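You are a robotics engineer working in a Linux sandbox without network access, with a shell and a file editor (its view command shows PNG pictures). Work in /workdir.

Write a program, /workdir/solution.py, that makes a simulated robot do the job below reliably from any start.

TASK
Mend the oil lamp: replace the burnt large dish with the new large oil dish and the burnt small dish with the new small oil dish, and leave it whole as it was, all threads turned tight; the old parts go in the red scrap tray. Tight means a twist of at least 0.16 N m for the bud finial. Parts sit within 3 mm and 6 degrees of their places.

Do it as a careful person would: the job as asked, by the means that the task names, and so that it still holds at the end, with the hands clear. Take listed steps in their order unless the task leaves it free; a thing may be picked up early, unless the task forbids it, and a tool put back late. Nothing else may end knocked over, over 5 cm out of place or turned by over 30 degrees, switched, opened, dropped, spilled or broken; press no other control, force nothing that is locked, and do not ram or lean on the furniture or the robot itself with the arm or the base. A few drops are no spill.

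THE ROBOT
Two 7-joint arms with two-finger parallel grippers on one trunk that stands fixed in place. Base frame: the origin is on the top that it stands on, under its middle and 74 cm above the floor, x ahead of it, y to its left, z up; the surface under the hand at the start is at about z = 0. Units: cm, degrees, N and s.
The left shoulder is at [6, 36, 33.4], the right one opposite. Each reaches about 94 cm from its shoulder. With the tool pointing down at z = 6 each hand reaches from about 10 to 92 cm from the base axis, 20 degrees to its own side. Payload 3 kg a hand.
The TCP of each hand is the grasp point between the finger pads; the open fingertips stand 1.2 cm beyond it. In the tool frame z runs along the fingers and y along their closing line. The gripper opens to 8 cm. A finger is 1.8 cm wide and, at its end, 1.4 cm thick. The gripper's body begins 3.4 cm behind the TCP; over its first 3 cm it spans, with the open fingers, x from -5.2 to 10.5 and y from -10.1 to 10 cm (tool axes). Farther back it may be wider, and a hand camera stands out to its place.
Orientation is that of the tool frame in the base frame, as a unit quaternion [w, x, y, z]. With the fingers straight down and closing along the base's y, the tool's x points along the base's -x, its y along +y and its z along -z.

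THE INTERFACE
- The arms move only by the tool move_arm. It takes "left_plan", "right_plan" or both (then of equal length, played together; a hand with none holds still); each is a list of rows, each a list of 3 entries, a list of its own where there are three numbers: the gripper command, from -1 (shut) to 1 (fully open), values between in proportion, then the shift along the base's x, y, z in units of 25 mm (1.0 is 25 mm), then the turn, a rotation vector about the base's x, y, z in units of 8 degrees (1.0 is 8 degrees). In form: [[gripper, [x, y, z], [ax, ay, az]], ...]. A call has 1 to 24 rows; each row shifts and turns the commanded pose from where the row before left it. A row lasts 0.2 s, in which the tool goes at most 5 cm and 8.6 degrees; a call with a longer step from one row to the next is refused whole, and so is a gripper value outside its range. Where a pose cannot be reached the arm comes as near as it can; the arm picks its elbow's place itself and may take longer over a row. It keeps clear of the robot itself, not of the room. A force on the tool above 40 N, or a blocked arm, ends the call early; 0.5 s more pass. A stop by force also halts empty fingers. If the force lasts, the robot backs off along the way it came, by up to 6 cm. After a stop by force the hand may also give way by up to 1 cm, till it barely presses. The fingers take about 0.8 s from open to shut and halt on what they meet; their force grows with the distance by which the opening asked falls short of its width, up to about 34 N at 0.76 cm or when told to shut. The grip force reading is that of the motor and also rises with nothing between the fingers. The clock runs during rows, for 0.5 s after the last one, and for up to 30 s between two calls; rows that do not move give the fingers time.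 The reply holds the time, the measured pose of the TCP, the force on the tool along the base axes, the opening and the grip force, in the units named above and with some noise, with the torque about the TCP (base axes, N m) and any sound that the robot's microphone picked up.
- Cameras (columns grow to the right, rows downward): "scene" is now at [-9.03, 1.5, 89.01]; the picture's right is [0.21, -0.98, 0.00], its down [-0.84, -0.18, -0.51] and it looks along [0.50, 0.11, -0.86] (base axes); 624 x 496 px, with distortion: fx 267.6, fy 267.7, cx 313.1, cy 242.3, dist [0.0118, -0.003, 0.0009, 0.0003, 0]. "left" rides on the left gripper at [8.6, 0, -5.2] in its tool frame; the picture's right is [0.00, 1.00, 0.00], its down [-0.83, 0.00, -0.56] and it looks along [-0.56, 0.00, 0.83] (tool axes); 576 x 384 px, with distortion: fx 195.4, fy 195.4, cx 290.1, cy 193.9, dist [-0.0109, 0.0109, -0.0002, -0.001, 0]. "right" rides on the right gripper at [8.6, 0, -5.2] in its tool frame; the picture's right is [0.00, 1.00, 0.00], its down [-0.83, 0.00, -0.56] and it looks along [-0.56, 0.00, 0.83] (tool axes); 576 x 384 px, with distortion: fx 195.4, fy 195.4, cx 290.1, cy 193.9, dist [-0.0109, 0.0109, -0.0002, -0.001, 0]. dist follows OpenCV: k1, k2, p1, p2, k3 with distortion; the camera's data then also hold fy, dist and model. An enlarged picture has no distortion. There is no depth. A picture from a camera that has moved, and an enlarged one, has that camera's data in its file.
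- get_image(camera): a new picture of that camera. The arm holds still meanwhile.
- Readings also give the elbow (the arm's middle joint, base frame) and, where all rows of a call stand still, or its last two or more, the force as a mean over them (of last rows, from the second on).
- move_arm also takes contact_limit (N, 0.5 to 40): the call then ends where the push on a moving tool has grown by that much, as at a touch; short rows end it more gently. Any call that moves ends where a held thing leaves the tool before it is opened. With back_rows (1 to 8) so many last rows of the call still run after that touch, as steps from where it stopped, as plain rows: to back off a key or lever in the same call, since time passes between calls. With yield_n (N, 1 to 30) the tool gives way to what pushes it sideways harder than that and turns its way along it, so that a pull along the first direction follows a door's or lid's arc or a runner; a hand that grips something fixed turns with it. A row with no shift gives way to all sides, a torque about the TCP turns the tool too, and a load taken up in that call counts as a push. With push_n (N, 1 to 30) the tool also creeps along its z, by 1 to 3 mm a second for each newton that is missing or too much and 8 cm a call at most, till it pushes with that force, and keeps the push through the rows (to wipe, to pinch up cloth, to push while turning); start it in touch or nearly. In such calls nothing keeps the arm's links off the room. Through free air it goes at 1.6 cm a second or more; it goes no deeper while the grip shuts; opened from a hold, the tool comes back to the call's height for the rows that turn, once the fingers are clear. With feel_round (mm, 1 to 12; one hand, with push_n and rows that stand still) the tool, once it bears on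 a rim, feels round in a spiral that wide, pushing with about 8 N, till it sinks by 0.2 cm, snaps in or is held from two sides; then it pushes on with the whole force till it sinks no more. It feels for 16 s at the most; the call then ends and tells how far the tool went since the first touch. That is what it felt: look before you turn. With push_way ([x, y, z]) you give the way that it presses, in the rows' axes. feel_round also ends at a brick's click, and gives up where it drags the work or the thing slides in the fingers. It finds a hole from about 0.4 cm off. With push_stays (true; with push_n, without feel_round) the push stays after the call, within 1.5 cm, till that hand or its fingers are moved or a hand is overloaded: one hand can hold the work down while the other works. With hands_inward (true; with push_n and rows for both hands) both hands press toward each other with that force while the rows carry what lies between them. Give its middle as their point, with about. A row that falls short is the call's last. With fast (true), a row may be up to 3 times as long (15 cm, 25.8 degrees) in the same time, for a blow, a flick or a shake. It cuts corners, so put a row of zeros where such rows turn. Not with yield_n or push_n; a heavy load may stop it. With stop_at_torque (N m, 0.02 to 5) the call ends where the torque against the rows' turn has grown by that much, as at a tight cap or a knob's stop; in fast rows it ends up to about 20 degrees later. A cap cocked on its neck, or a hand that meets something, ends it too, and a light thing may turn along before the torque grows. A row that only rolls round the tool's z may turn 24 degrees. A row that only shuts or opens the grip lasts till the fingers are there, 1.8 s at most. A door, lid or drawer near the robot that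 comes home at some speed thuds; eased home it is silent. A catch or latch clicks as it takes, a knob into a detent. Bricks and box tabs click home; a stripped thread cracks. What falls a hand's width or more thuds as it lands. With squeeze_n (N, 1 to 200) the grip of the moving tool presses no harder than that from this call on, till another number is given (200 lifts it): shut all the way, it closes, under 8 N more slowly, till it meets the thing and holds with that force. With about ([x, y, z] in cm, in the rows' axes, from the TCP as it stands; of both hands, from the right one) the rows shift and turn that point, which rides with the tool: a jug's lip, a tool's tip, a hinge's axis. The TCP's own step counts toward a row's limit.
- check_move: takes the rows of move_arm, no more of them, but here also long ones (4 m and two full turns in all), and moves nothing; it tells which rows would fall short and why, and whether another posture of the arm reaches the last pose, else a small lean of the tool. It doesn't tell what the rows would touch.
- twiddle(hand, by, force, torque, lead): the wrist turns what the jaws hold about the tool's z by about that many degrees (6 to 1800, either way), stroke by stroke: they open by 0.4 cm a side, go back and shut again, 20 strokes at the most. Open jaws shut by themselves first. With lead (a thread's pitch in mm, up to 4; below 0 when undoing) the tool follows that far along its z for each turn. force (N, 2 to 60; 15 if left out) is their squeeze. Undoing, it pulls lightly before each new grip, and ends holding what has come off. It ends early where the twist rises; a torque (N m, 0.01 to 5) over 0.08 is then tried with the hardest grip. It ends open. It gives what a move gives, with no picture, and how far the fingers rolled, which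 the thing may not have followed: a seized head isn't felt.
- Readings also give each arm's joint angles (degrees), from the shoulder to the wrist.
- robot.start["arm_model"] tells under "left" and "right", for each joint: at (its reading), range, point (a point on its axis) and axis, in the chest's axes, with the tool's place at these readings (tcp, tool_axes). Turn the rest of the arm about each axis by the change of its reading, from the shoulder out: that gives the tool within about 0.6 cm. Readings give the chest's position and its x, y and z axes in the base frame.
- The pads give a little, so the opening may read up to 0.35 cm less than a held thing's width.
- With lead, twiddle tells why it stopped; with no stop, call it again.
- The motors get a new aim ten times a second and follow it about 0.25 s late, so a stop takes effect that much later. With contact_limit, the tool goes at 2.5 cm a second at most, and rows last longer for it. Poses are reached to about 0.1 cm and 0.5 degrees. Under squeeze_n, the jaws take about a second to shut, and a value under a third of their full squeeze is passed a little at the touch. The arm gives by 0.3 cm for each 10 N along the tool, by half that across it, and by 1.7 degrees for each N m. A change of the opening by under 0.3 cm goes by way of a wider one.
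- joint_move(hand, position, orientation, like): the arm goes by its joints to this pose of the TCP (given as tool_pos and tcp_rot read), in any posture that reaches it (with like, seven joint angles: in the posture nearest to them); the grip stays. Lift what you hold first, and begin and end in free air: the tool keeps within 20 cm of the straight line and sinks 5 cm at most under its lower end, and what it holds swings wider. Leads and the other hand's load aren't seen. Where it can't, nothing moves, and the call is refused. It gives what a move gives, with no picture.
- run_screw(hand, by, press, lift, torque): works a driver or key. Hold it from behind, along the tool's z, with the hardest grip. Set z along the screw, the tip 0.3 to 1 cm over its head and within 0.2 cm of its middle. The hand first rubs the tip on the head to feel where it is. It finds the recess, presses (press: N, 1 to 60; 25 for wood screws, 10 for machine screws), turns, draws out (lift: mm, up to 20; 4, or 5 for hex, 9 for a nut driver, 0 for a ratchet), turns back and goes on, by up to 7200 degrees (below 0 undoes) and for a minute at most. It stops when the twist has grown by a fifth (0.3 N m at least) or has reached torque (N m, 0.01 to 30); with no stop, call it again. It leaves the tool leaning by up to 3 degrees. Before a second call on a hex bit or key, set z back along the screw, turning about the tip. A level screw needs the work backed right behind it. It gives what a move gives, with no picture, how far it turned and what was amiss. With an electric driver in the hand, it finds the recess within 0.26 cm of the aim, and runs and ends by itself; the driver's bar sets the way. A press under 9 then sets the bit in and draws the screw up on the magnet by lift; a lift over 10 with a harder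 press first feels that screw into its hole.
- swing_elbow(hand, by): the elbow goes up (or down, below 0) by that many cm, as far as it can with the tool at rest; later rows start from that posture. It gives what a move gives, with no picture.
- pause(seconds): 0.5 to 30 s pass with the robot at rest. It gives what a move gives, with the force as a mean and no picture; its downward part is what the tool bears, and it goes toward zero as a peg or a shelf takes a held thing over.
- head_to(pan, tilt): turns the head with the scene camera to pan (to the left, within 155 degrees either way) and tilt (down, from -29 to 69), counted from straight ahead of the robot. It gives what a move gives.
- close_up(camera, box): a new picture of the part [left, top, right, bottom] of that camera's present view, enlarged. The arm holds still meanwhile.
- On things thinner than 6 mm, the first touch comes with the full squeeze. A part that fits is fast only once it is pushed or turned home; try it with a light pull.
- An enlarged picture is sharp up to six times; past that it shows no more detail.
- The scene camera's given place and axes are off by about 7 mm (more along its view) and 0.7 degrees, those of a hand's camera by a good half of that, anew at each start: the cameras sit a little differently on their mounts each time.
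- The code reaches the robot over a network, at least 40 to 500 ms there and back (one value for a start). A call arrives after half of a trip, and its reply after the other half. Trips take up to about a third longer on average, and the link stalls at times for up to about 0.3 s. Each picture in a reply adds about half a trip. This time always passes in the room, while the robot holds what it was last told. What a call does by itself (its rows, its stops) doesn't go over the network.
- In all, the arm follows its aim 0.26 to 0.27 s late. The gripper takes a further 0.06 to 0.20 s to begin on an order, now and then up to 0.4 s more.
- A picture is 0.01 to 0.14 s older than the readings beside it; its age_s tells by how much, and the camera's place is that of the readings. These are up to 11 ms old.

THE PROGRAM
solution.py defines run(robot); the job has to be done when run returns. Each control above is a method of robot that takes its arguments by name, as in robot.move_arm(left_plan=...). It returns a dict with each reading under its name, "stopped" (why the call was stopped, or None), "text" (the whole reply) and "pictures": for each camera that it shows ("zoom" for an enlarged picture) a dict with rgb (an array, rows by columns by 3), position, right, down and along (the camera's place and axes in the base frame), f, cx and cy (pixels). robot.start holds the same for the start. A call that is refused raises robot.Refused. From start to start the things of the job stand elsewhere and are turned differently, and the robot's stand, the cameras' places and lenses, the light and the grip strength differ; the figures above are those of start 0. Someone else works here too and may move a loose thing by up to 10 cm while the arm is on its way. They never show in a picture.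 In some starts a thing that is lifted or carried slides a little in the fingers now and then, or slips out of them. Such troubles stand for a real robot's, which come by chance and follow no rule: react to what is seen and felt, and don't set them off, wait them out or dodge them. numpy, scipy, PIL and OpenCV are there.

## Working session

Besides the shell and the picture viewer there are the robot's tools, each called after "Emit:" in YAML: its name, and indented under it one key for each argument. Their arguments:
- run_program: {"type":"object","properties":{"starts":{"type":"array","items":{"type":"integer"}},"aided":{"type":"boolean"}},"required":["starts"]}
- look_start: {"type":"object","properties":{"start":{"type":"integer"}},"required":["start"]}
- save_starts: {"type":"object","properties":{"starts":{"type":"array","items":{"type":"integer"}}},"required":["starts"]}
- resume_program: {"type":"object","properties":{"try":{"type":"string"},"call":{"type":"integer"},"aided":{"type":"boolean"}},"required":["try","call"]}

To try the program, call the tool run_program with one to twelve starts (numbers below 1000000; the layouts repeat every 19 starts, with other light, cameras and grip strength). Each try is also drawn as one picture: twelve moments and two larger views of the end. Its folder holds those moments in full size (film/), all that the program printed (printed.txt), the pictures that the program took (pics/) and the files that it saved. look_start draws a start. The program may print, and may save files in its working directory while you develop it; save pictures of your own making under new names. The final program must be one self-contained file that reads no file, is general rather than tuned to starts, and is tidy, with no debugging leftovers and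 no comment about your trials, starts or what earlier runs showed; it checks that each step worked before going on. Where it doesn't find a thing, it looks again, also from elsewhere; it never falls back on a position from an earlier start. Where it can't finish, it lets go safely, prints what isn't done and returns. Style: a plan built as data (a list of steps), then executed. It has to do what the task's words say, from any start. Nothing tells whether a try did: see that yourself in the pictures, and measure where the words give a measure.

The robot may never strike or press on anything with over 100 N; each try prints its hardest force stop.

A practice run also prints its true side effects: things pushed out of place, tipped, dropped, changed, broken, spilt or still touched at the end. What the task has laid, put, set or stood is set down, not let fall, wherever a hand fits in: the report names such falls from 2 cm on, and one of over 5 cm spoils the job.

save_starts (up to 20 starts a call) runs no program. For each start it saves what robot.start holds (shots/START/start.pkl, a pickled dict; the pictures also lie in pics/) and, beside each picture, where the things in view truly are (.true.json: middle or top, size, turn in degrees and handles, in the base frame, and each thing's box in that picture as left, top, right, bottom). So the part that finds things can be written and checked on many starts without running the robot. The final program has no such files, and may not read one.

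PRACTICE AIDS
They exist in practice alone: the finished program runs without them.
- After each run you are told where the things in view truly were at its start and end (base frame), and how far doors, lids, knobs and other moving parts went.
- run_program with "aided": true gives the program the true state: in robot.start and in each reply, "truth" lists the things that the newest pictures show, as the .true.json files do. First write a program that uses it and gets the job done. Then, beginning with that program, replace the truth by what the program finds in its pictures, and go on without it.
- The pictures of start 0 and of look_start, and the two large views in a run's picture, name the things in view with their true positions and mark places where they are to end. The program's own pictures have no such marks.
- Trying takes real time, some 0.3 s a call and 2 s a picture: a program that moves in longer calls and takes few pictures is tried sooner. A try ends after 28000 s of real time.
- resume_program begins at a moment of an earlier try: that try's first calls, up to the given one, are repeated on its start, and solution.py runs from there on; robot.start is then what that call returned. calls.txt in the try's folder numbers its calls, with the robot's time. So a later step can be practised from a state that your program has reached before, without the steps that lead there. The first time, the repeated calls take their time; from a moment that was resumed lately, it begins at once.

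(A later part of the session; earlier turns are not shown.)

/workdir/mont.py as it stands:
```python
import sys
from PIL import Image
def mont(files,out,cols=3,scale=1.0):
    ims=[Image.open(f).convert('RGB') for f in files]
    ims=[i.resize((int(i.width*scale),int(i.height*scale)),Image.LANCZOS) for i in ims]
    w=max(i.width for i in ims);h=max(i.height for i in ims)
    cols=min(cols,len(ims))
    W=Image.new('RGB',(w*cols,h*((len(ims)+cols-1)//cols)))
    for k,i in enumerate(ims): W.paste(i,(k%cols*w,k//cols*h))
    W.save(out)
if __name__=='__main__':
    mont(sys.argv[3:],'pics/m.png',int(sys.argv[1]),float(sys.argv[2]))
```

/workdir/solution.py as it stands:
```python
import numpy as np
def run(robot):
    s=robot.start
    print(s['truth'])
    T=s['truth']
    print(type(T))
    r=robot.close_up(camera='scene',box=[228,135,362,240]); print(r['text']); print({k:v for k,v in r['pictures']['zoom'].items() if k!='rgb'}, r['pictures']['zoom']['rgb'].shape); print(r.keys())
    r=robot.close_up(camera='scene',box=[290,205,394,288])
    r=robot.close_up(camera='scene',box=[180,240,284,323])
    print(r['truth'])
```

View /workdir/pics/m.png

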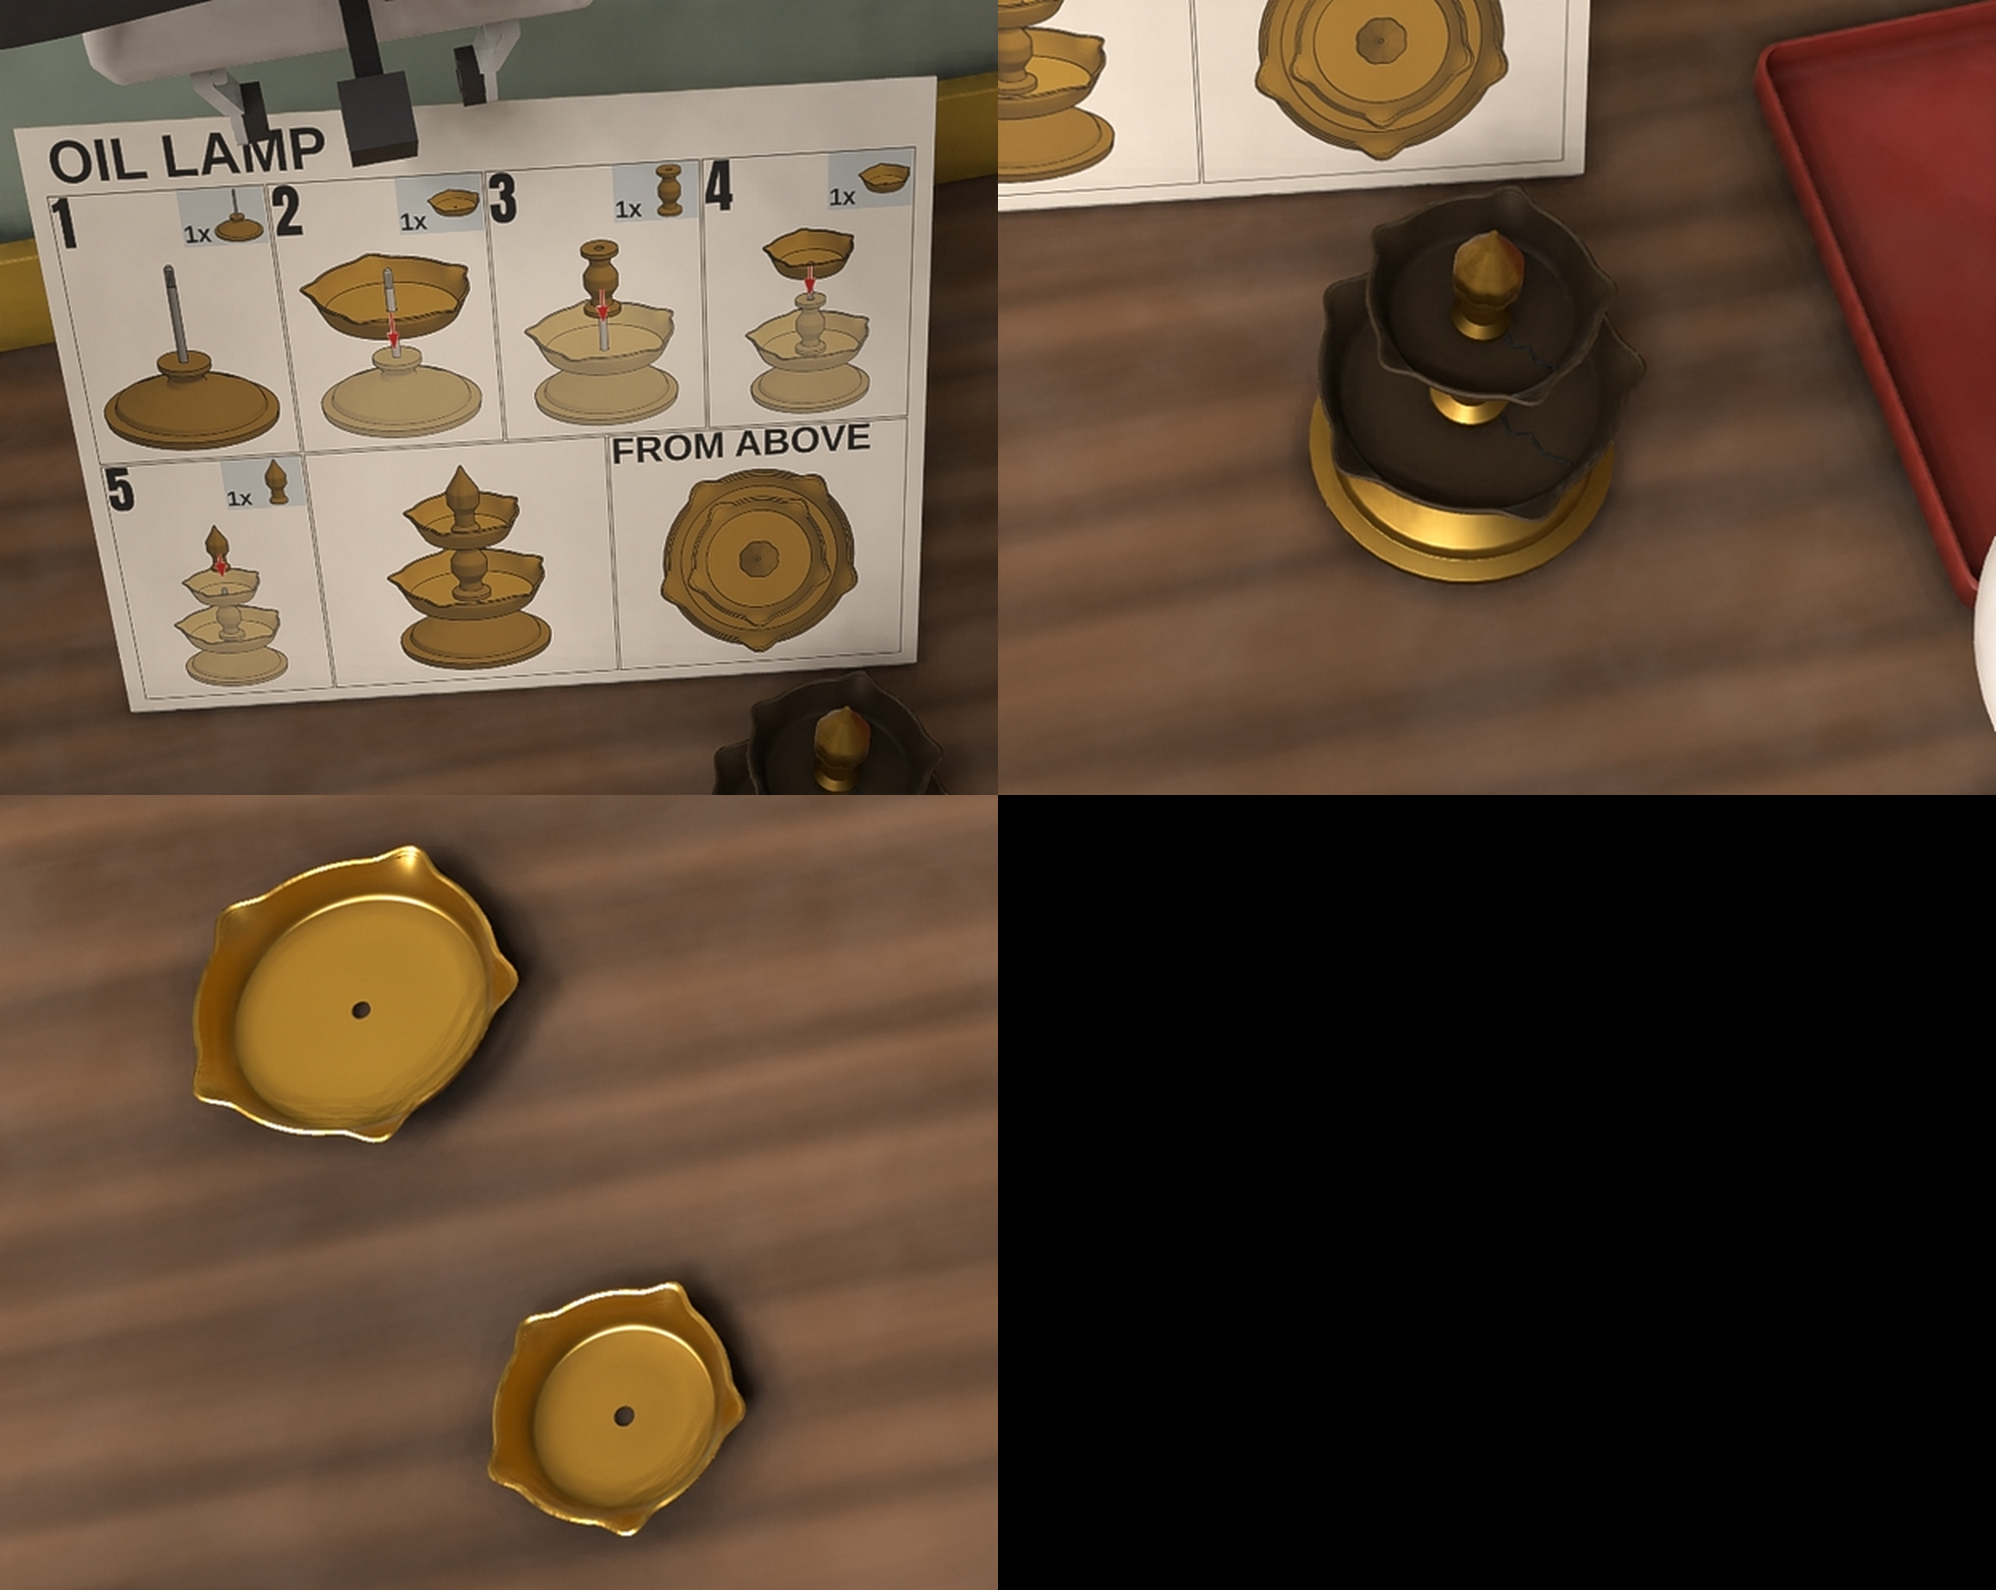

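```bash
cd /workdir; mkdir -p dev; cat > dev/lib0.py <<'E'
import numpy as np, pickle
from scipy.spatial.transform import Rotation as Rot
DOWN=np.diag([-1.,1,-1])
def rot(axis,deg):
    a=np.array(axis,float); return Rot.from_rotvec(a/np.linalg.norm(a)*np.radians(deg)).as_matrix()
def rz(d): return rot([0,0,1],d)
class Arm:
    def __init__(s,robot,name):
        s.robot=robot;s.name=name;s.grip=1.0;s.take(robot.start)
        if s.width<7.5: s.grip=-1.0
    def take(s,r):
        n=s.name
        if n+'_tool_pos' in r:
            s.pos=np.array(r[n+'_tool_pos']);q=r[n+'_tcp_rot'];s.R=Rot.from_quat([*q[1:],q[0]]).as_matrix()
            s.force=np.array(r[n+'_wrist_force']);s.moment=np.array(r[n+'_moment']);s.width=r[n+'_grip_width'];s.q=r[n+'_joint angles']
        s.last=r
        return r
    def show(s,tag=''):
        r=s.last
        extra=[l for l in r['text'].split('\n') if not l.startswith(('left_','right_','clock','chest','head pan'))]
        print(tag,'t',r.get('clock'),'pos',s.pos,'F',s.force,'M',s.moment,'w',s.width,'gf',r.get(s.name+'_gripper_force'),'q',s.q,r['stopped'],extra)
    def rows(s,rows,**k):
        return s.take(s.robot.move_arm(**{s.name+'_plan':rows},**k))
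    def go(s,pos=None,R=None,step=4.0,astep=8.0,**k):
        pos=s.pos if pos is None else np.array(pos,float); R=s.R if R is None else R
        d=pos-s.pos; w=np.degrees(Rot.from_matrix(R@s.R.T).as_rotvec())
        n=max(1,int(np.ceil(max(np.linalg.norm(d)/step,np.linalg.norm(w)/astep))))
        row=[s.grip,(d/n/2.5).tolist(),(w/n/8).tolist()]
        while n>0:
            r=s.rows([row]*min(n,24),**k);n-=24
            if r['stopped']: break
        return r
    def jaw(s,cm,**k):
        s.grip=float(np.clip(cm/4-1,-1,1))
        return s.rows([[s.grip,[0,0,0],[0,0,0]]],**k)
    def zoom(s,p,radius):
        c=s.pos+s.R@[8.6,0,-5.2]; A=s.R@np.array([[0,1,0],[-.8274,0,-.5617],[-.5617,0,.8274]]).T
        v=A.T@(np.array(p)-c); pic=s.robot.start['pictures'].get(s.name,dict(f=195.4,cx=290,cy=194))
        u=pic['f']*v[:2]/v[2]+[pic['cx'],pic['cy']]
        h=min(192,max(32,pic['f']*radius/v[2]));w=h*1.5
        u=np.clip(u,[w,h],[576-w,384-h])
        r=s.robot.close_up(camera=s.name,box=[int(u[0]-w),int(u[1]-h),int(u[0]+w),int(u[1]+h)])
        return r
def truth(r): return {t['name']:t for t in r['truth']}
def C(t): return np.array(t['centre'])
E
cat > dev/e1.py <<'E'
def run(robot):
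    T=truth(robot.start)
    A=Arm(robot,'right');L=Arm(robot,'left')
    L.go([35,30,30]);L.show();print(L.last['text'],list(L.last['pictures']))
    p=C(T['oil lamp foot']);p[2]=0
    R=rz(70)@rot([0,1,0],-45)@DOWN
    d=rz(70)@[1,0,0]
    A.go(p-d*9+[0,0,25],R);A.show()
    A.go(p-d*9+[0,0,16],R);A.show()
    A.zoom(p+[0,0,13.5],3.3)
    A.go(p-d*9+[0,0,10.2],R);A.show()
    A.zoom(p+[0,0,8],5)
    A.go(p-d*9+[0,0,7.5],R);A.show()
    A.zoom(p+[0,0,3.5],5)
    robot.get_image(camera='right')
    A.go(p-d*9+[0,0,25],R);A.show()
    A.go(p+[0,0,20],rz(40)@DOWN);A.show()
    A.zoom(p+[0,0,12],6)
    r=robot.check_move(right_plan=[[1,[0,0,0],[0,0,20]],[1,[0,0,0],[0,0,10]],[1,[-12,8,0],[0,0,0]]]);print(r['text'],r.keys())
    r=robot.check_move(right_plan=[[1,[0,0,0],[0,0,2]]]);print(r['text'],r.keys())
    A.go(p+[0,0,13.6]);A.show()
    A.jaw(0,squeeze_n=20);A.show()
    r=robot.get_image(camera='right')
    for i in range(4):
        A.take(robot.twiddle(hand='right',by=-180,force=30,lead=-1.0));A.show()
        r=A.zoom(p+[0,0,12],3);t=truth(r);print({k:(v['centre'],v['yaw']) for k,v in t.items() if 'centre' in v})
E
cat dev/lib0.py dev/e1.py > solution.py
```

```text
(no output)
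```

Emit:
run_program:
  starts: [7]
  aided: true

```text
start 7: the program ran to its end; ended at 24 s after 25 calls; force stops 0; side effects: none; picture: runs/003_start7/film.png
truly, at the start (base frame, cm): oil lamp foot middle [32.6, -19.5, 5.7], turned -155.0 degrees; large oil dish middle [38.2, 25.2, 1.0], turned -81.0 degrees; lamp stem middle [32.6, -19.5, 7.5], turned -155.0 degrees; small oil dish middle [20.4, 17.1, 1.0], turned 127.0 degrees; bud finial middle [32.6, -19.5, 13.5], turned -155.0 degrees; burnt large dish middle [32.5, -19.2, 5.4], turned -155.0 degrees; burnt small dish middle [32.5, -19.3, 11.3], turned -155.0 degrees; scrap top [34.0, -46.0, 0.4], turned -90.0 degrees; leaflet middle [56.4, -8.6, 13.3], turned -99.0 degrees; red scrap tray middle [34.0, -46.0, 1.1], turned -90.0 degrees
truly, at the end (base frame, cm): oil lamp foot middle [32.6, -19.5, 5.7], turned -155.0 degrees; large oil dish middle [38.2, 25.2, 1.0], turned -81.0 degrees; lamp stem middle [32.6, -19.5, 7.5], turned -155.0 degrees; small oil dish middle [20.4, 17.1, 1.0], turned 127.0 degrees; bud finial middle [32.6, -19.5, 13.5], turned -155.0 degrees; burnt large dish middle [32.5, -19.2, 5.4], turned -155.0 degrees; burnt small dish middle [32.5, -19.3, 11.3], turned -155.0 degrees; red scrap tray middle [34.0, -46.0, 1.1], turned -90.0 degrees; leaflet middle [56.4, -8.6, 13.3], turned -99.0 degrees
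4, 17.1, 1.0], 127.0), 'bud finial': ([32.6, -19.5, 13.5], -155.0), 'burnt large dish': ([32.5, -19.2, 5.4], -155.0), 'burnt small dish': ([32.5, -19.3, 11.3], -155.0), 'red scrap tray': ([34.0, -46.0, 1.1], -90.0), 'leaflet': ([56.4, -8.6, 13.3], -99.0)}
 t 19.3 pos [ 34.37 -32.25  26.64] F [-1.2  0.   0.3] M [ 0.   -0.02  0.03] w 0.03 gf 0.0 q [-59.3, -74.2, 45.5, 173.6, 76.3, 96.2, -109.1] the jaws are shut, and hold nothing ['hardest press of base, trunk or arm so far: 133 N', 'stops so far: 5', 'fingers rolled: 0.0', 'strokes: 0', 'stopped: the jaws are shut, and hold nothing']
{'oil lamp foot': ([32.6, -19.5, 5.7], -155.0), 'large oil dish': ([38.2, 25.2, 1.0], -81.0), 'lamp stem': ([32.6, -19.5, 7.5], -155.0), 'small oil dish': ([20.4, 17.1, 1.0], 127.0), 'bud finial': ([32.6, -19.5, 13.5], -155.0), 'burnt large dish': ([32.5, -19.2, 5.4], -155.0), 'burnt small dish': ([32.5, -19.3, 11.3], -155.0), 'red scrap tray': ([34.0, -46.0, 1.1], -90.0), 'leaflet': ([56.4, -8.6, 13.3], -99.0)}
 t 21.6 pos [ 34.37 -32.25  26.64] F [0.1 0.1 0. ] M [ 0.02 -0.01 -0.02] w 0.03 gf 0.0 q [-59.3, -74.2, 45.5, 173.6, 76.3, 96.2, -109.1] the jaws are shut, and hold nothing ['hardest press of base, trunk or arm so far: 133 N', 'stops so far: 5', 'fingers rolled: 0.0', 'strokes: 0', 'stopped: the jaws are shut, and hold nothing']
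{'oil lamp foot': ([32.6, -19.5, 5.7], -155.0), 'large oil dish': ([38.2, 25.2, 1.0], -81.0), 'lamp stem': ([32.6, -19.5, 7.5], -155.0), 'small oil dish': ([20.4, 17.1, 1.0], 127.0), 'bud finial': ([32.6, -19.5, 13.5], -155.0), 'burnt large dish': ([32.5, -19.2, 5.4], -155.0), 'burnt small dish': ([32.5, -19.3, 11.3], -155.0), 'red scrap tray': ([34.0, -46.0, 1.1], -90.0), 'leaflet': ([56.4, -8.6, 13.3], -99.0)}
 t 23.9 pos [ 34.37 -32.25  26.64] F [0.  1.  0.8] M [-0.01  0.01 -0.04] w 0.03 gf 0.0 q [-59.3, -74.2, 45.5, 173.6, 76.3, 96.2, -109.1] the jaws are shut, and hold nothing ['hardest press of base, trunk or arm so far: 133 N', 'stops so far: 5', 'fingers rolled: 0.0', 'strokes: 0', 'stopped: the jaws are shut, and hold nothing']
{'oil lamp foot': ([32.6, -19.5, 5.7], -155.0), 'large oil dish': ([38.2, 25.2, 1.0], -81.0), 'lamp stem': ([32.6, -19.5, 7.5], -155.0), 'small oil dish': ([20.4, 17.1, 1.0], 127.0), 'bud finial': ([32.6, -19.5, 13.5], -155.0), 'burnt large dish': ([32.5, -19.2, 5.4], -155.0), 'burnt small dish': ([32.5, -19.3, 11.3], -155.0), 'red scrap tray': ([34.0, -46.0, 1.1], -90.0), 'leaflet': ([56.4, -8.6, 13.3], -99.0)}
```

```bash
cd /workdir; grep -v "^{'oil" runs/003_start7/printed.txt | cut -c1-700 | head -50
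```

```text
 t 2.8 pos [34.98 29.97 29.87] F [0.1 0.2 0.3] M [ 0.03  0.01 -0.02] w 8.01 gf 0.1 q [20.6, -46.5, -9.0, 163.9, -7.2, 62.3, 17.7] None ["left joints allow a turn about the tool's z of: [270.0, -140.0]"]
clock: 2.8
left_tool_pos: [34.98, 29.97, 29.87]
left_tcp_rot: [0.001, 0.001, 1.0, -0.002]
left_wrist_force: [0.1, 0.2, 0.3]
left_moment: [0.03, 0.01, -0.02]
left_grip_width: 8.01
left_gripper_force: 0.1
left_joint angles: [20.6, -46.5, -9.0, 163.9, -7.2, 62.3, 17.7]
left_elbow: [-9.43, 43.24, 61.11]
right_tool_pos: [50.11, -48.36, 32.31]
right_tcp_rot: [0.0, 0.0, 1.0, 0.0]
right_wrist_force: [-0.1, -0.6, -0.3]
right_moment: [-0.01, 0.0, 0.0]
right_grip_width: 8.0
right_gripper_force: 0.1
right_joint angles: [-16.3, -14.6, 0.6, 136.2, 0.2, 58.5, -15.8]
right_elbow: [6.24, -35.85, 66.22]
left joints allow a turn about the tool's z of: [270.0, -140.0]
chest position: [0.0, -0.01, 33.39]
chest axes: [[1.0, 0.0001, 0.0], [-0.0001, 1.0, 0.0], [0.0, 0.0, 1.0]]
head pan, tilt: [-13.0, 61.7] []
 t 5.7 pos [ 34.51 -32.87  26.77] F [ 0.1 -0.2 -0.1] M [ 0.03 -0.01 -0.02] w 8.0 gf 0.1 q [-54.4, -69.8, 41.5, 173.8, 72.9, 88.9, -107.5] None ["right hand out of reach, approached as far as the arm can: row 9 (row 9: the arm would meet the robot's body; short by 1.7 cm and 4.0 degrees)", "right joints allow a turn about the tool's z of: [30.0, -100.0]"]
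 t 6.7 pos [ 34.38 -32.24  26.66] F [0.2 0.7 0.5] M [0.   0.01 0.02] w 8.0 gf 0.1 q [-59.2, -74.3, 45.5, 173.6, 76.3, 96.2, -109.0] stopped in row 1 (right hand): the arm was blocked; the commanded pose is now the measured one ['right hand out of reach, approached as far as the arm can: row 1 (row 1: joint 4 at its end (1 is at the shoulder); short by 2.6 cm and 4.0 degrees)', "right joints allow a turn about the tool's z of: [230.0, -100.0]", 'the right upper arm leant on something, up to 142 N', 'hardest press of base, trunk or arm so far: 133 N', 'stops so far: 1', 'stopped in row 1 (right hand): the arm was blocked; the commanded pose is now the measured one']
 t 7.6 pos [ 34.38 -32.26  26.66] F [0.6 0.5 0. ] M [0.02 0.   0.  ] w 8.0 gf 0.0 q [-59.3, -74.2, 45.5, 173.6, 76.2, 96.2, -109.1] stopped in row 1 (right hand): the arm was blocked (arm near the robot's body); the commanded pose is now the measured one ['right hand out of reach, approached as far as the arm can: row 1 (row 1: joint 2, 4 at its end (1 is at the shoulder); short by 2.5 cm and 2.0 degrees)', "right joints allow a turn about the tool's z of: [230.0, -100.0]", 'hardest press of base, trunk or arm so far: 133 N', 'stops so far: 2', "stopped in row 1 (right hand): the arm was blocked (arm near the robot's body); the commanded pose is now the measured one"]
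 t 8.4 pos [ 34.37 -32.26  26.66] F [-0.4  0.1 -0.4] M [-0.01  0.04  0.01] w 8.0 gf 0.0 q [-59.3, -74.2, 45.5, 173.6, 76.2, 96.2, -109.1] stopped in row 1 (right hand): the arm was blocked (arm near the robot's body); the commanded pose is now the measured one ['right hand out of reach, approached as far as the arm can: row 1 (row 1: joint 2, 4 at its end (1 is at the shoulder); short by 2.3 cm and 2.0 degrees)', "right joints allow a turn about the tool's z of: [230.0, -100.0]", 'hardest press of base, trunk or arm so far: 133 N', 'stops so far: 3', "stopped in row 1 (right hand): the arm was blocked (arm near the robot's body); the commanded pose is now the measured one"]
 t 9.4 pos [ 34.38 -32.26  26.66] F [ 0.5 -0.2  0.6] M [-0.01 -0.01 -0.02] w 8.0 gf 0.0 q [-59.3, -74.2, 45.5, 173.6, 76.2, 96.2, -109.1] stopped in row 1 (right hand): the arm was blocked (arm near the robot's body); the commanded pose is now the measured one ['right hand out of reach, approached as far as the arm can: row 1 (row 1: joint 2, 4 at its end (1 is at the shoulder); short by 1.3 cm and 3.0 degrees)', "right joints allow a turn about the tool's z of: [230.0, -100.0]", 'hardest press of base, trunk or arm so far: 133 N', 'stops so far: 4', "stopped in row 1 (right hand): the arm was blocked (arm near the robot's body); the commanded pose is now the measured one"]
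 t 10.3 pos [ 34.38 -32.26  26.66] F [-0.9 -0.9 -0.4] M [ 0.01  0.   -0.02] w 8.0 gf 0.1 q [-59.3, -74.2, 45.5, 173.6, 76.2, 96.2, -109.1] None ["right hand out of reach, approached as far as the arm can: row 1 (row 1: the arm would meet the robot's body; short by 3.0 cm and 8.0 degrees)", "right joints allow a turn about the tool's z of: [230.0, -100.0]", 'hardest press of base, trunk or arm so far: 133 N', 'stops so far: 4']
right hand would fall short: row 2, 3 (row 2: joint 2, 7 at its end (1 is at the shoulder); short by 0.1 cm and 4.0 degrees; no clear posture reaches the last pose from here; it does with the tool turned by [14.0, 6.0, 1.0] degrees about the base axes) dict_keys(['stopped', 'text', 'right hand would fall short', 'truth', 'pictures'])
every row is in reach dict_keys(['stopped', 'text', 'every row is in reach', 'truth', 'pictures'])
 t 11.3 pos [ 34.38 -32.26  26.66] F [-0.4  0.   0.9] M [-0.03  0.04  0.01] w 8.0 gf 0.0 q [-59.3, -74.2, 45.5, 173.6, 76.2, 96.2, -109.1] stopped in row 1 (right hand): the arm was blocked (arm near the robot's body); the commanded pose is now the measured one ['right hand out of reach, approached as far as the arm can: row 1 (row 1: joint 2, 4 at its end (1 is at the shoulder); short by 2.5 cm and 0.0 degrees)', "right joints allow a turn about the tool's z of: [230.0, -100.0]", 'hardest press of base, trunk or arm so far: 133 N', 'stops so far: 5', "stopped in row 1 (right hand): the arm was blocked (arm near the robot's body); the commanded pose is now the measured one"]
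 t 14.7 pos [ 34.37 -32.25  26.64] F [ 0.  -0.8  0.3] M [ 0.01  0.03 -0.01] w 0.03 gf 0.0 q [-59.3, -74.2, 45.5, 173.6, 76.3, 96.2, -109.1] None ["right joints allow a turn about the tool's z of: [230.0, -100.0]", 'hardest press of base, trunk or arm so far: 133 N', 'stops so far: 5']
 t 17.0 pos [ 34.37 -32.25  26.64] F [-0.4 -0.7 -0.7] M [-0.01 -0.03  0.  ] w 0.03 gf 0.0 q [-59.3, -74.2, 45.5, 173.6, 76.3, 96.2, -109.1] the jaws are shut, and hold nothing ['hardest press of base, trunk or arm so far: 133 N', 'stops so far: 5', 'fingers rolled: 0.0', 'strokes: 0', 'stopped: the jaws are shut, and hold nothing']
 t 19.3 pos [ 34.37 -32.25  26.64] F [-1.2  0.   0.3] M [ 0.   -0.02  0.03] w 0.03 gf 0.0 q [-59.3, -74.2, 45.5, 173.6, 76.3, 96.2, -109.1] the jaws are shut, and hold nothing ['hardest press of base, trunk or arm so far: 133 N', 'stops so far: 5', 'fingers rolled: 0.0', 'strokes: 0', 'stopped: the jaws are shut, and hold nothing']
 t 21.6 pos [ 34.37 -32.25  26.64] F [0.1 0.1 0. ] M [ 0.02 -0.01 -0.02] w 0.03 gf 0.0 q [-59.3, -74.2, 45.5, 173.6, 76.3, 96.2, -109.1] the jaws are shut, and hold nothing ['hardest press of base, trunk or arm so far: 133 N', 'stops so far: 5', 'fingers rolled: 0.0', 'strokes: 0', 'stopped: the jaws are shut, and hold nothing']
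 t 23.9 pos [ 34.37 -32.25  26.64] F [0.  1.  0.8] M [-0.01  0.01 -0.04] w 0.03 gf 0.0 q [-59.3, -74.2, 45.5, 173.6, 76.3, 96.2, -109.1] the jaws are shut, and hold nothing ['hardest press of base, trunk or arm so far: 133 N', 'stops so far: 5', 'fingers rolled: 0.0', 'strokes: 0', 'stopped: the jaws are shut, and hold nothing']
```

View /workdir/runs/003_start7/film.png

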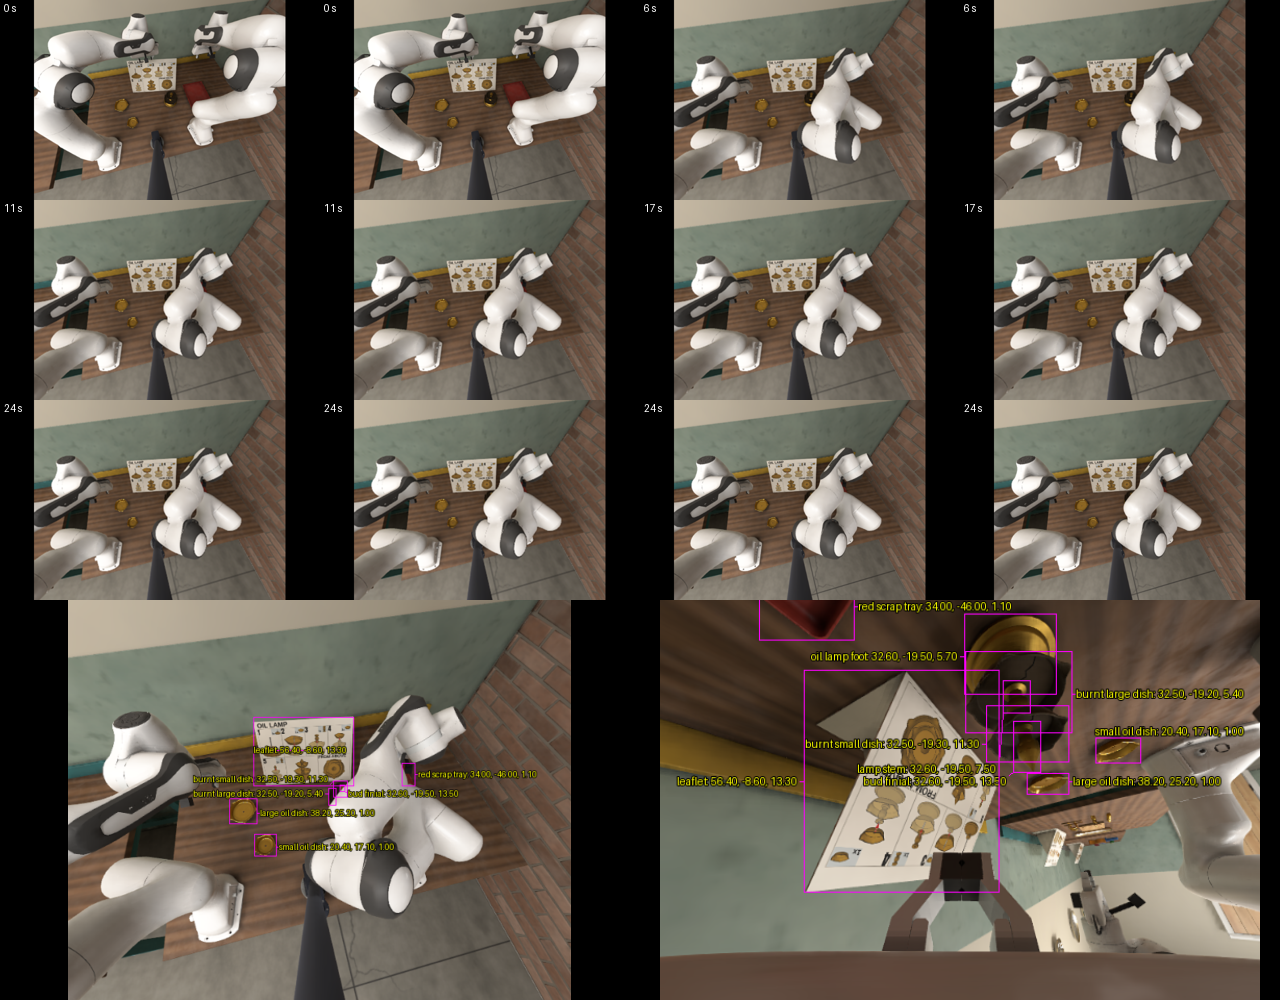

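```bash
cd /workdir; cat > dev/kin.py <<'E'
import numpy as np, pickle
from scipy.spatial.transform import Rotation as Rot
np.set_printoptions(precision=3,suppress=True,linewidth=150)
for s in (0,7):
  d=pickle.load(open(f'/workdir/shots/{s}/start.pkl','rb'))
  for h in ('left','right'):
    m=d['arm_model'][h]
    R=np.eye(3);t=np.zeros(3)
    print(h)
    for a,p,x in zip(m['at'],m['point'],m['axis']):
        p=np.array(p);x=np.array(x)/np.linalg.norm(x)
        print(R@p+t,R@x)
        Q=Rot.from_rotvec(x*np.radians(-a)).as_matrix()
        t=t+R@(p-Q@p);R=R@Q
    print(R@m['tcp']+t,(R@np.array(m['tool_axes']).T).round(3).tolist())
E
python3 dev/kin.py
```

```text
left
[ 6. 36.  0.] [ 0.  0. -1.]
[ 6. 36.  0.] [-0.  1.  0.]
[ 6.007 35.999 31.603] [-0. -0. -1.]
[14.254 36.    31.607] [-0.  1.  0.]
[ 6.008 36.002 70.014] [-0. -0. -1.]
[ 6.008 36.002 70.014] [-0.  1.  0.]
[-2.784 35.994 80.716] [-0. -0. -1.]
[-2.783 35.995 90.716] [[1.0, -0.0, 0.0], [0.0, 1.0, 0.0], [-0.0, -0.0, 1.0]]
right
[  6. -36.   0.] [0. 0. 1.]
[  6. -36.   0.] [-0.  1.  0.]
[  5.995 -35.999  31.603] [-0. -0.  1.]
[ 14.246 -35.996  31.6  ] [ 0.  1. -0.]
[  5.985 -35.997  69.997] [-0.  0.  1.]
[  5.985 -35.997  69.997] [ 0.  1. -0.]
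[ -2.82  -36.001  80.696] [-0.  0.  1.]
[ -2.82  -36.     90.696] [[1.0, -0.0, -0.0], [0.0, 1.0, 0.0], [0.0, -0.0, 1.0]]
left
[ 6. 36.  0.] [ 0.  0. -1.]
[ 6. 36.  0.] [0. 1. 0.]
[ 6.    36.005 31.603] [-0.  0. -1.]
[14.252 36.005 31.599] [ 0.  1. -0.]
[ 6.    36.006 70.   ] [-0.  0. -1.]
[ 6.    36.006 70.   ] [0. 1. 0.]
[-2.798 36.007 80.7  ] [-0.  0. -1.]
[-2.798 36.006 90.7  ] [[1.0, 0.0, 0.0], [-0.0, 1.0, -0.0], [-0.0, 0.0, 1.0]]
right
[  6. -36.   0.] [0. 0. 1.]
[  6. -36.   0.] [0. 1. 0.]
[  5.997 -36.     31.599] [-0.  0.  1.]
[ 14.251 -35.994  31.601] [ 0.  1. -0.]
[  6.001 -35.997  69.995] [-0.  0.  1.]
[  6.001 -35.997  69.995] [-0.  1. -0.]
[ -2.802 -35.992  80.693] [-0.  0.  1.]
[ -2.803 -35.991  90.693] [[1.0, -0.0, -0.0], [0.0, 1.0, 0.0], [0.0, -0.0, 1.0]]
```

```bash
cd /workdir; sed -i "s/if not l.startswith(('left_','right_','clock','chest','head pan'))\]/if not l.startswith(('left_','right_','clock','chest','head pan')) and 'joints allow' not in l]/" dev/lib0.py
cat >> dev/lib0.py <<'E'
def brief(r,*names):
    t=truth(r);print('   TRUE',{k:(v['centre'],v['yaw'],v['tilt']) for k,v in t.items() if 'centre' in v and any(n in k for n in names)})
E
cat > dev/e1.py <<'E'
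def run(robot):
    T=truth(robot.start)
    A=Arm(robot,'right');L=Arm(robot,'left')
    p=C(T['oil lamp foot']);p[2]=0
    R=rz(-65)@rot([0,1,0],-45)@DOWN
    d=rz(-65)@[1,0,0]
    L.go([35,-5,33],rz(-65)@DOWN)
    L.go(p-d*9+[0,0,25],R);L.show()
    L.go(p-d*9+[0,0,16],R)
    L.zoom(p+[0,0,13.5],3.3)
    L.go(p-d*9+[0,0,14.7],R)
    L.zoom(p+[0,0,12],3.3)
    L.go(p-d*9+[0,0,8.8],R)
    L.zoom(p+[0,0,7],4.6)
    L.go(p-d*9+[0,0,6.8],R);L.show()
    L.zoom(p+[0,0,3.5],4.8)
    L.go(p-d*9+[0,0,25],R)
    L.go([35,15,30],rz(-40)@DOWN);L.show()
    A.go(p+[0,0,25],rz(40)@DOWN);A.show()
    A.go(p+[0,0,20],rz(40)@DOWN);A.show()
    A.zoom(p+[0,0,12],6)
    A.go(p+[0,0,13.6]);A.show()
    r=robot.get_image(camera='right')
    A.jaw(0,squeeze_n=20);A.show()
    for i in range(4):
        A.take(robot.twiddle(hand='right',by=-180,force=30,lead=-1.0));A.show()
        r=A.zoom(p+[0,0,12],3);brief(r,'foot','finial','burnt','stem')
E
cat dev/lib0.py dev/e1.py > solution.py
```

```text
(no output)
```

Emit:
run_program:
  starts: [7]
  aided: true

```text
start 7: the program ran to its end; ended at 90 s after 26 calls; force stops 0; side effects: none; picture: runs/004_start7/film.png
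truly, at the start (base frame, cm): oil lamp foot middle [32.6, -19.5, 5.7], turned -155.0 degrees; large oil dish middle [38.2, 25.2, 1.0], turned -81.0 degrees; lamp stem middle [32.6, -19.5, 7.5], turned -155.0 degrees; small oil dish middle [20.4, 17.1, 1.0], turned 127.0 degrees; bud finial middle [32.6, -19.5, 13.5], turned -155.0 degrees; burnt large dish middle [32.5, -19.2, 5.4], turned -155.0 degrees; burnt small dish middle [32.5, -19.3, 11.3], turned -155.0 degrees; scrap top [34.0, -46.0, 0.4], turned -90.0 degrees; leaflet middle [56.4, -8.6, 13.3], turned -99.0 degrees; red scrap tray middle [34.0, -46.0, 1.1], turned -90.0 degrees
truly, at the end (base frame, cm): oil lamp foot middle [32.6, -19.5, 5.7], turned -155.0 degrees; large oil dish middle [38.2, 25.2, 1.0], turned -81.0 degrees; lamp stem middle [32.6, -19.5, 7.5], turned -155.0 degrees; small oil dish middle [20.4, 17.1, 1.0], turned 127.0 degrees; bud finial middle [32.6, -19.5, 13.7], turned -153.0 degrees; burnt large dish middle [32.5, -19.2, 5.4], turned -155.0 degrees; burnt small dish middle [32.5, -19.3, 11.3], turned -155.0 degrees; scrap top [34.0, -46.0, 0.4], turned -90.0 degrees; leaflet middle [56.4, -8.6, 13.3], turned -99.0 degrees; red scrap tray middle [34.0, -46.0, 1.1], turned -90.0 degrees
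)']
 t 13.4 pos [35.08 14.76 30.12] F [-0.3 -0.8 -0.1] M [ 0.01 -0.01 -0.01] w 8.01 gf 0.1 q [59.7, -34.5, -23.0, 154.3, -15.0, 58.5, 8.3] None []
 t 15.9 pos [ 32.6  -19.57  25.14] F [0.3 0.  0. ] M [ 0.01  0.02 -0.04] w 8.0 gf 0.2 q [15.2, -38.8, 18.3, 165.8, 14.3, 52.5, -19.3] None []
 t 16.9 pos [ 32.48 -19.48  19.95] F [-0.9  0.2 -0.4] M [ 0.04  0.03 -0.02] w 8.0 gf 0.0 q [15.5, -30.9, 20.0, 169.6, 15.8, 41.0, -19.3] None []
 t 18.1 pos [ 32.65 -19.72  13.53] F [-1.1 -0.1  2.8] M [0.05 0.07 0.03] w 8.0 gf 0.0 q [13.8, -16.5, 22.1, 171.6, 15.3, 24.5, -18.7] None []
 t 21.3 pos [ 32.52 -19.56  13.43] F [-4.1  5.4  0.4] M [-0.07 -0.02  0.04] w 2.48 gf 19.1 q [13.8, -16.3, 22.5, 171.5, 14.9, 24.4, -18.2] None []
 t 31.8 pos [ 32.65 -19.44  13.47] F [ 0.2  0.  -0.3] M [ 0.   -0.02  0.  ] w 3.84 gf 0.0 q [43.6, -15.6, -14.7, 171.6, -9.6, 23.7, -181.8] None ['fingers rolled: -180.0', 'strokes: 2']
   TRUE {'oil lamp foot': ([32.6, -19.5, 5.7], -155.0, 0), 'lamp stem': ([32.6, -19.5, 7.5], -155.0, 0), 'bud finial': ([32.6, -19.5, 13.5], 25.0, 0), 'burnt large dish': ([32.5, -19.2, 5.4], -155.0, 0), 'burnt small dish': ([32.5, -19.3, 11.3], -155.0, 0)}
 t 51.0 pos [ 32.58 -19.5   13.46] F [ 0.3 -0.2  0.8] M [0.01 0.   0.  ] w 3.84 gf 0.2 q [56.6, -17.1, -30.9, 171.1, -20.4, 25.3, -174.6] None ['fingers rolled: -180.0', 'strokes: 2']
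   TRUE {'oil lamp foot': ([32.6, -19.5, 5.7], -155.0, 0), 'lamp stem': ([32.6, -19.5, 7.5], -155.0, 0), 'bud finial': ([32.6, -19.5, 13.6], -155.0, 0), 'burnt large dish': ([32.5, -19.2, 5.4], -155.0, 0), 'burnt small dish': ([32.5, -19.3, 11.3], -155.0, 0)}
 t 70.6 pos [ 32.56 -19.51  13.49] F [ 0.1 -0.2  0.3] M [ 0.    0.03 -0.01] w 3.83 gf 0.2 q [56.6, -17.1, -30.8, 171.0, -21.0, 25.6, -174.0] None ['fingers rolled: -180.0', 'strokes: 2']
   TRUE {'oil lamp foot': ([32.6, -19.5, 5.7], -155.0, 0), 'lamp stem': ([32.6, -19.5, 7.5], -155.0, 0), 'bud finial': ([32.6, -19.5, 13.6], 26.0, 0), 'burnt large dish': ([32.5, -19.2, 5.4], -155.0, 0), 'burnt small dish': ([32.5, -19.3, 11.3], -155.0, 0)}
 t 89.8 pos [ 32.58 -19.5   13.51] F [0.  0.1 0.1] M [ 0.   -0.01  0.01] w 3.83 gf 0.0 q [56.1, -17.2, -30.3, 171.1, -21.6, 25.3, -173.7] None ['fingers rolled: -180.0', 'strokes: 2']
   TRUE {'oil lamp foot': ([32.6, -19.5, 5.7], -155.0, 0), 'lamp stem': ([32.6, -19.5, 7.5], -155.0, 0), 'bud finial': ([32.6, -19.5, 13.7], -153.0, 0), 'burnt large dish': ([32.5, -19.2, 5.4], -155.0, 0), 'burnt small dish': ([32.5, -19.3, 11.3], -155.0, 0)}
```

```bash
cd /workdir; ls runs/004_start7/pics/*.png; cat runs/004_start7/calls.txt | tr '\n' ';'; python3 mont.py 3 1.1 $(ls runs/004_start7/pics/*.png | grep -v 000_ | head -6)
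```

```text
runs/004_start7/pics/000_left.png
runs/004_start7/pics/000_right.png
runs/004_start7/pics/000_scene.png
runs/004_start7/pics/005_zoom.png
runs/004_start7/pics/007_zoom.png
runs/004_start7/pics/009_zoom.png
runs/004_start7/pics/011_zoom.png
runs/004_start7/pics/018_zoom.png
runs/004_start7/pics/020_right.png
runs/004_start7/pics/024_zoom.png
runs/004_start7/pics/027_zoom.png
runs/004_start7/pics/030_zoom.png
runs/004_start7/pics/033_zoom.png
1 2.4 s move_arm;2 5.2 s move_arm;3 6.9 s move_arm;4 7.1 s close_up;5 8.0 s move_arm;6 8.1 s close_up;7 9.0 s move_arm;8 9.1 s close_up;9 9.9 s move_arm;10 10.0 s close_up;11 11.3 s move_arm;12 13.4 s move_arm;13 15.9 s move_arm;14 16.9 s move_arm;15 17.0 s close_up;16 18.1 s move_arm;17 18.2 s get_image;18 21.3 s move_arm;19 31.8 s twiddle;20 31.9 s close_up;21 51.0 s twiddle;22 51.1 s close_up;23 70.6 s twiddle;24 70.7 s close_up;25 89.8 s twiddle;26 89.9 s close_up;
```

View /workdir/pics/m.png

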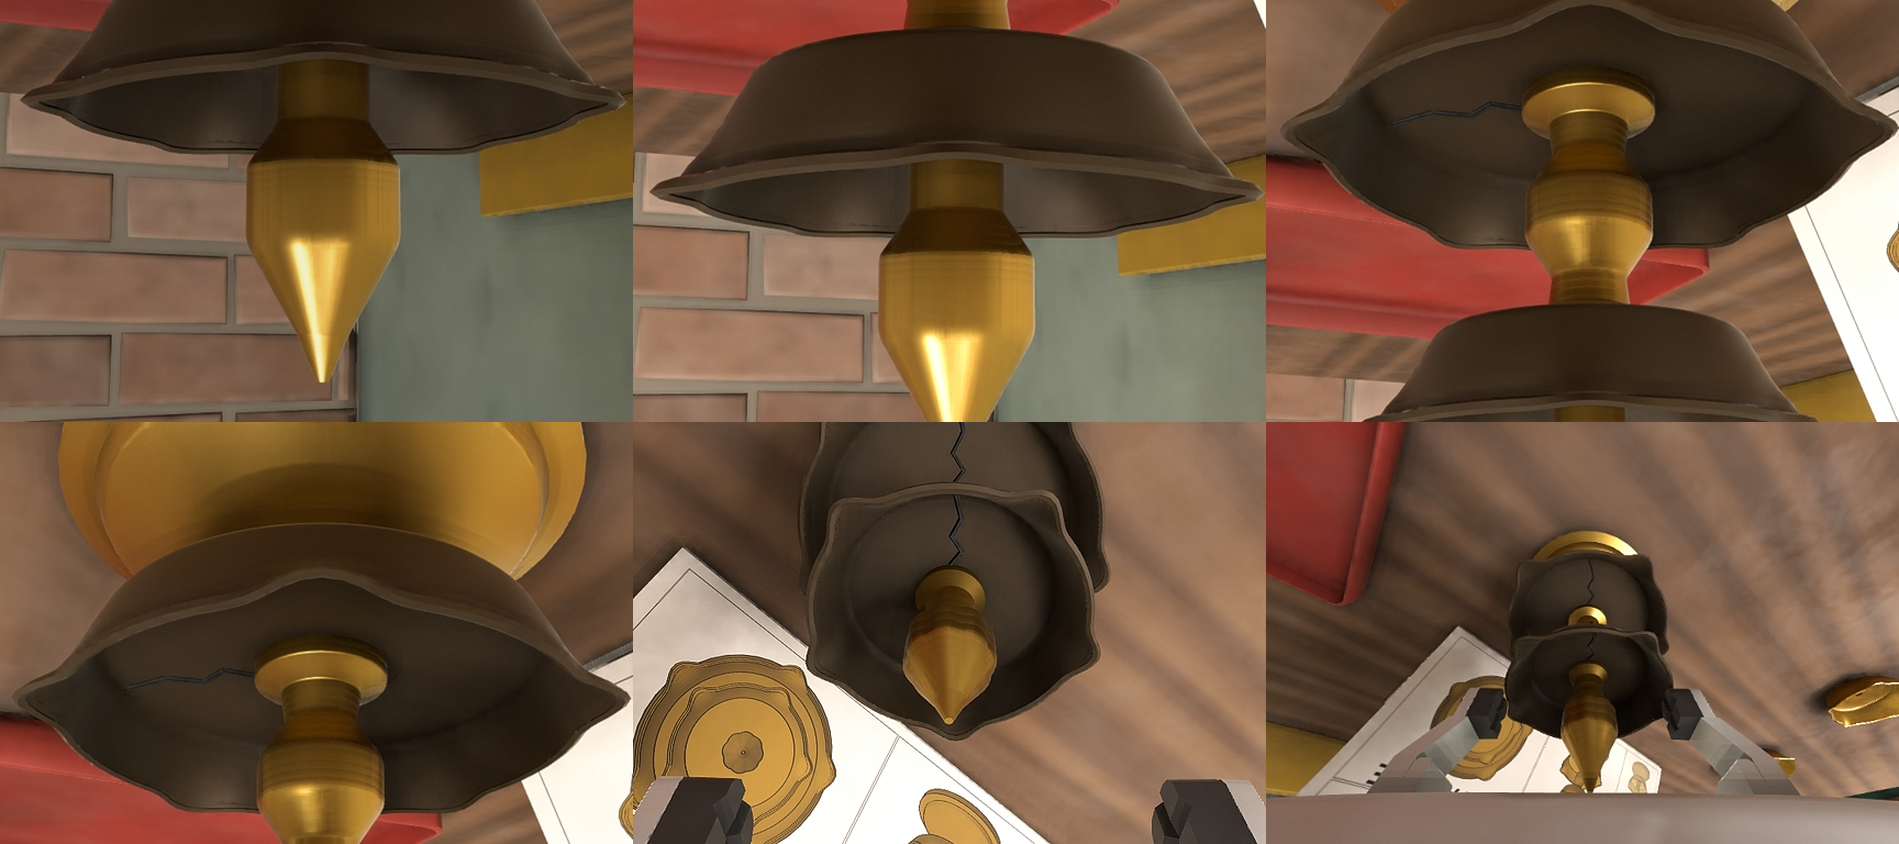

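```bash
cd /workdir; cat > dev/rect.py <<'E'
import numpy as np, json, cv2, sys
def load(f):
    c=json.load(open(f.replace('.png','.json')));c={k:(np.array(v) if isinstance(v,list) else v) for k,v in c.items()}
    c['rgb']=cv2.imread(f)[...,::-1].copy();return c
def proj(c,P):
    v=(P-c['position'])@np.array([c['right'],c['down'],c['along']]).T
    return c['f']*v[...,:2]/v[...,2:]+[c['cx'],c['cy']]
def side(f,p,z0,z1,half,s=100):
    c=load(f);d=np.array([*p,0])-c['position'];d[2]=0;d/=np.linalg.norm(d);e=np.array([d[1],-d[0],0])
    u,z=np.meshgrid(np.arange(-half,half,1/s),np.arange(z1,z0,-1/s))
    P=np.array([*p,0])+u[...,None]*e+z[...,None]*np.array([0,0,1])
    m=proj(c,P).astype('f4');im=cv2.remap(c['rgb'],m[...,0],m[...,1],cv2.INTER_CUBIC)
    im=(255*(im/255)**.7).astype('u1');o=im.copy()
    for k in range(-half,half+1):
        cv2.line(o,(int((k+half)*s),0),(int((k+half)*s),im.shape[0]),(0,255,255),1);cv2.putText(o,str(k),(int((k+half)*s)+2,12),0,.5,(255,255,255))
    for k in range(z0,z1+1):
        cv2.line(o,(0,int((z1-k)*s)),(im.shape[1],int((z1-k)*s)),(0,255,255),1);cv2.putText(o,str(k),(2,int((z1-k)*s)-2),0,.5,(255,255,255))
    return cv2.addWeighted(im,.5,o,.5,0)
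if __name__=='__main__':
    D='runs/004_start7/pics/';p=(32.6,-19.5)
    a=[side(D+'005_zoom.png',p,11,17,7),side(D+'007_zoom.png',p,9,13,7),side(D+'009_zoom.png',p,4,11,7)]
    cv2.imwrite('pics/m.png',np.vstack(a)[...,::-1])
E
python3 dev/rect.py
```

```text
(no output)
```

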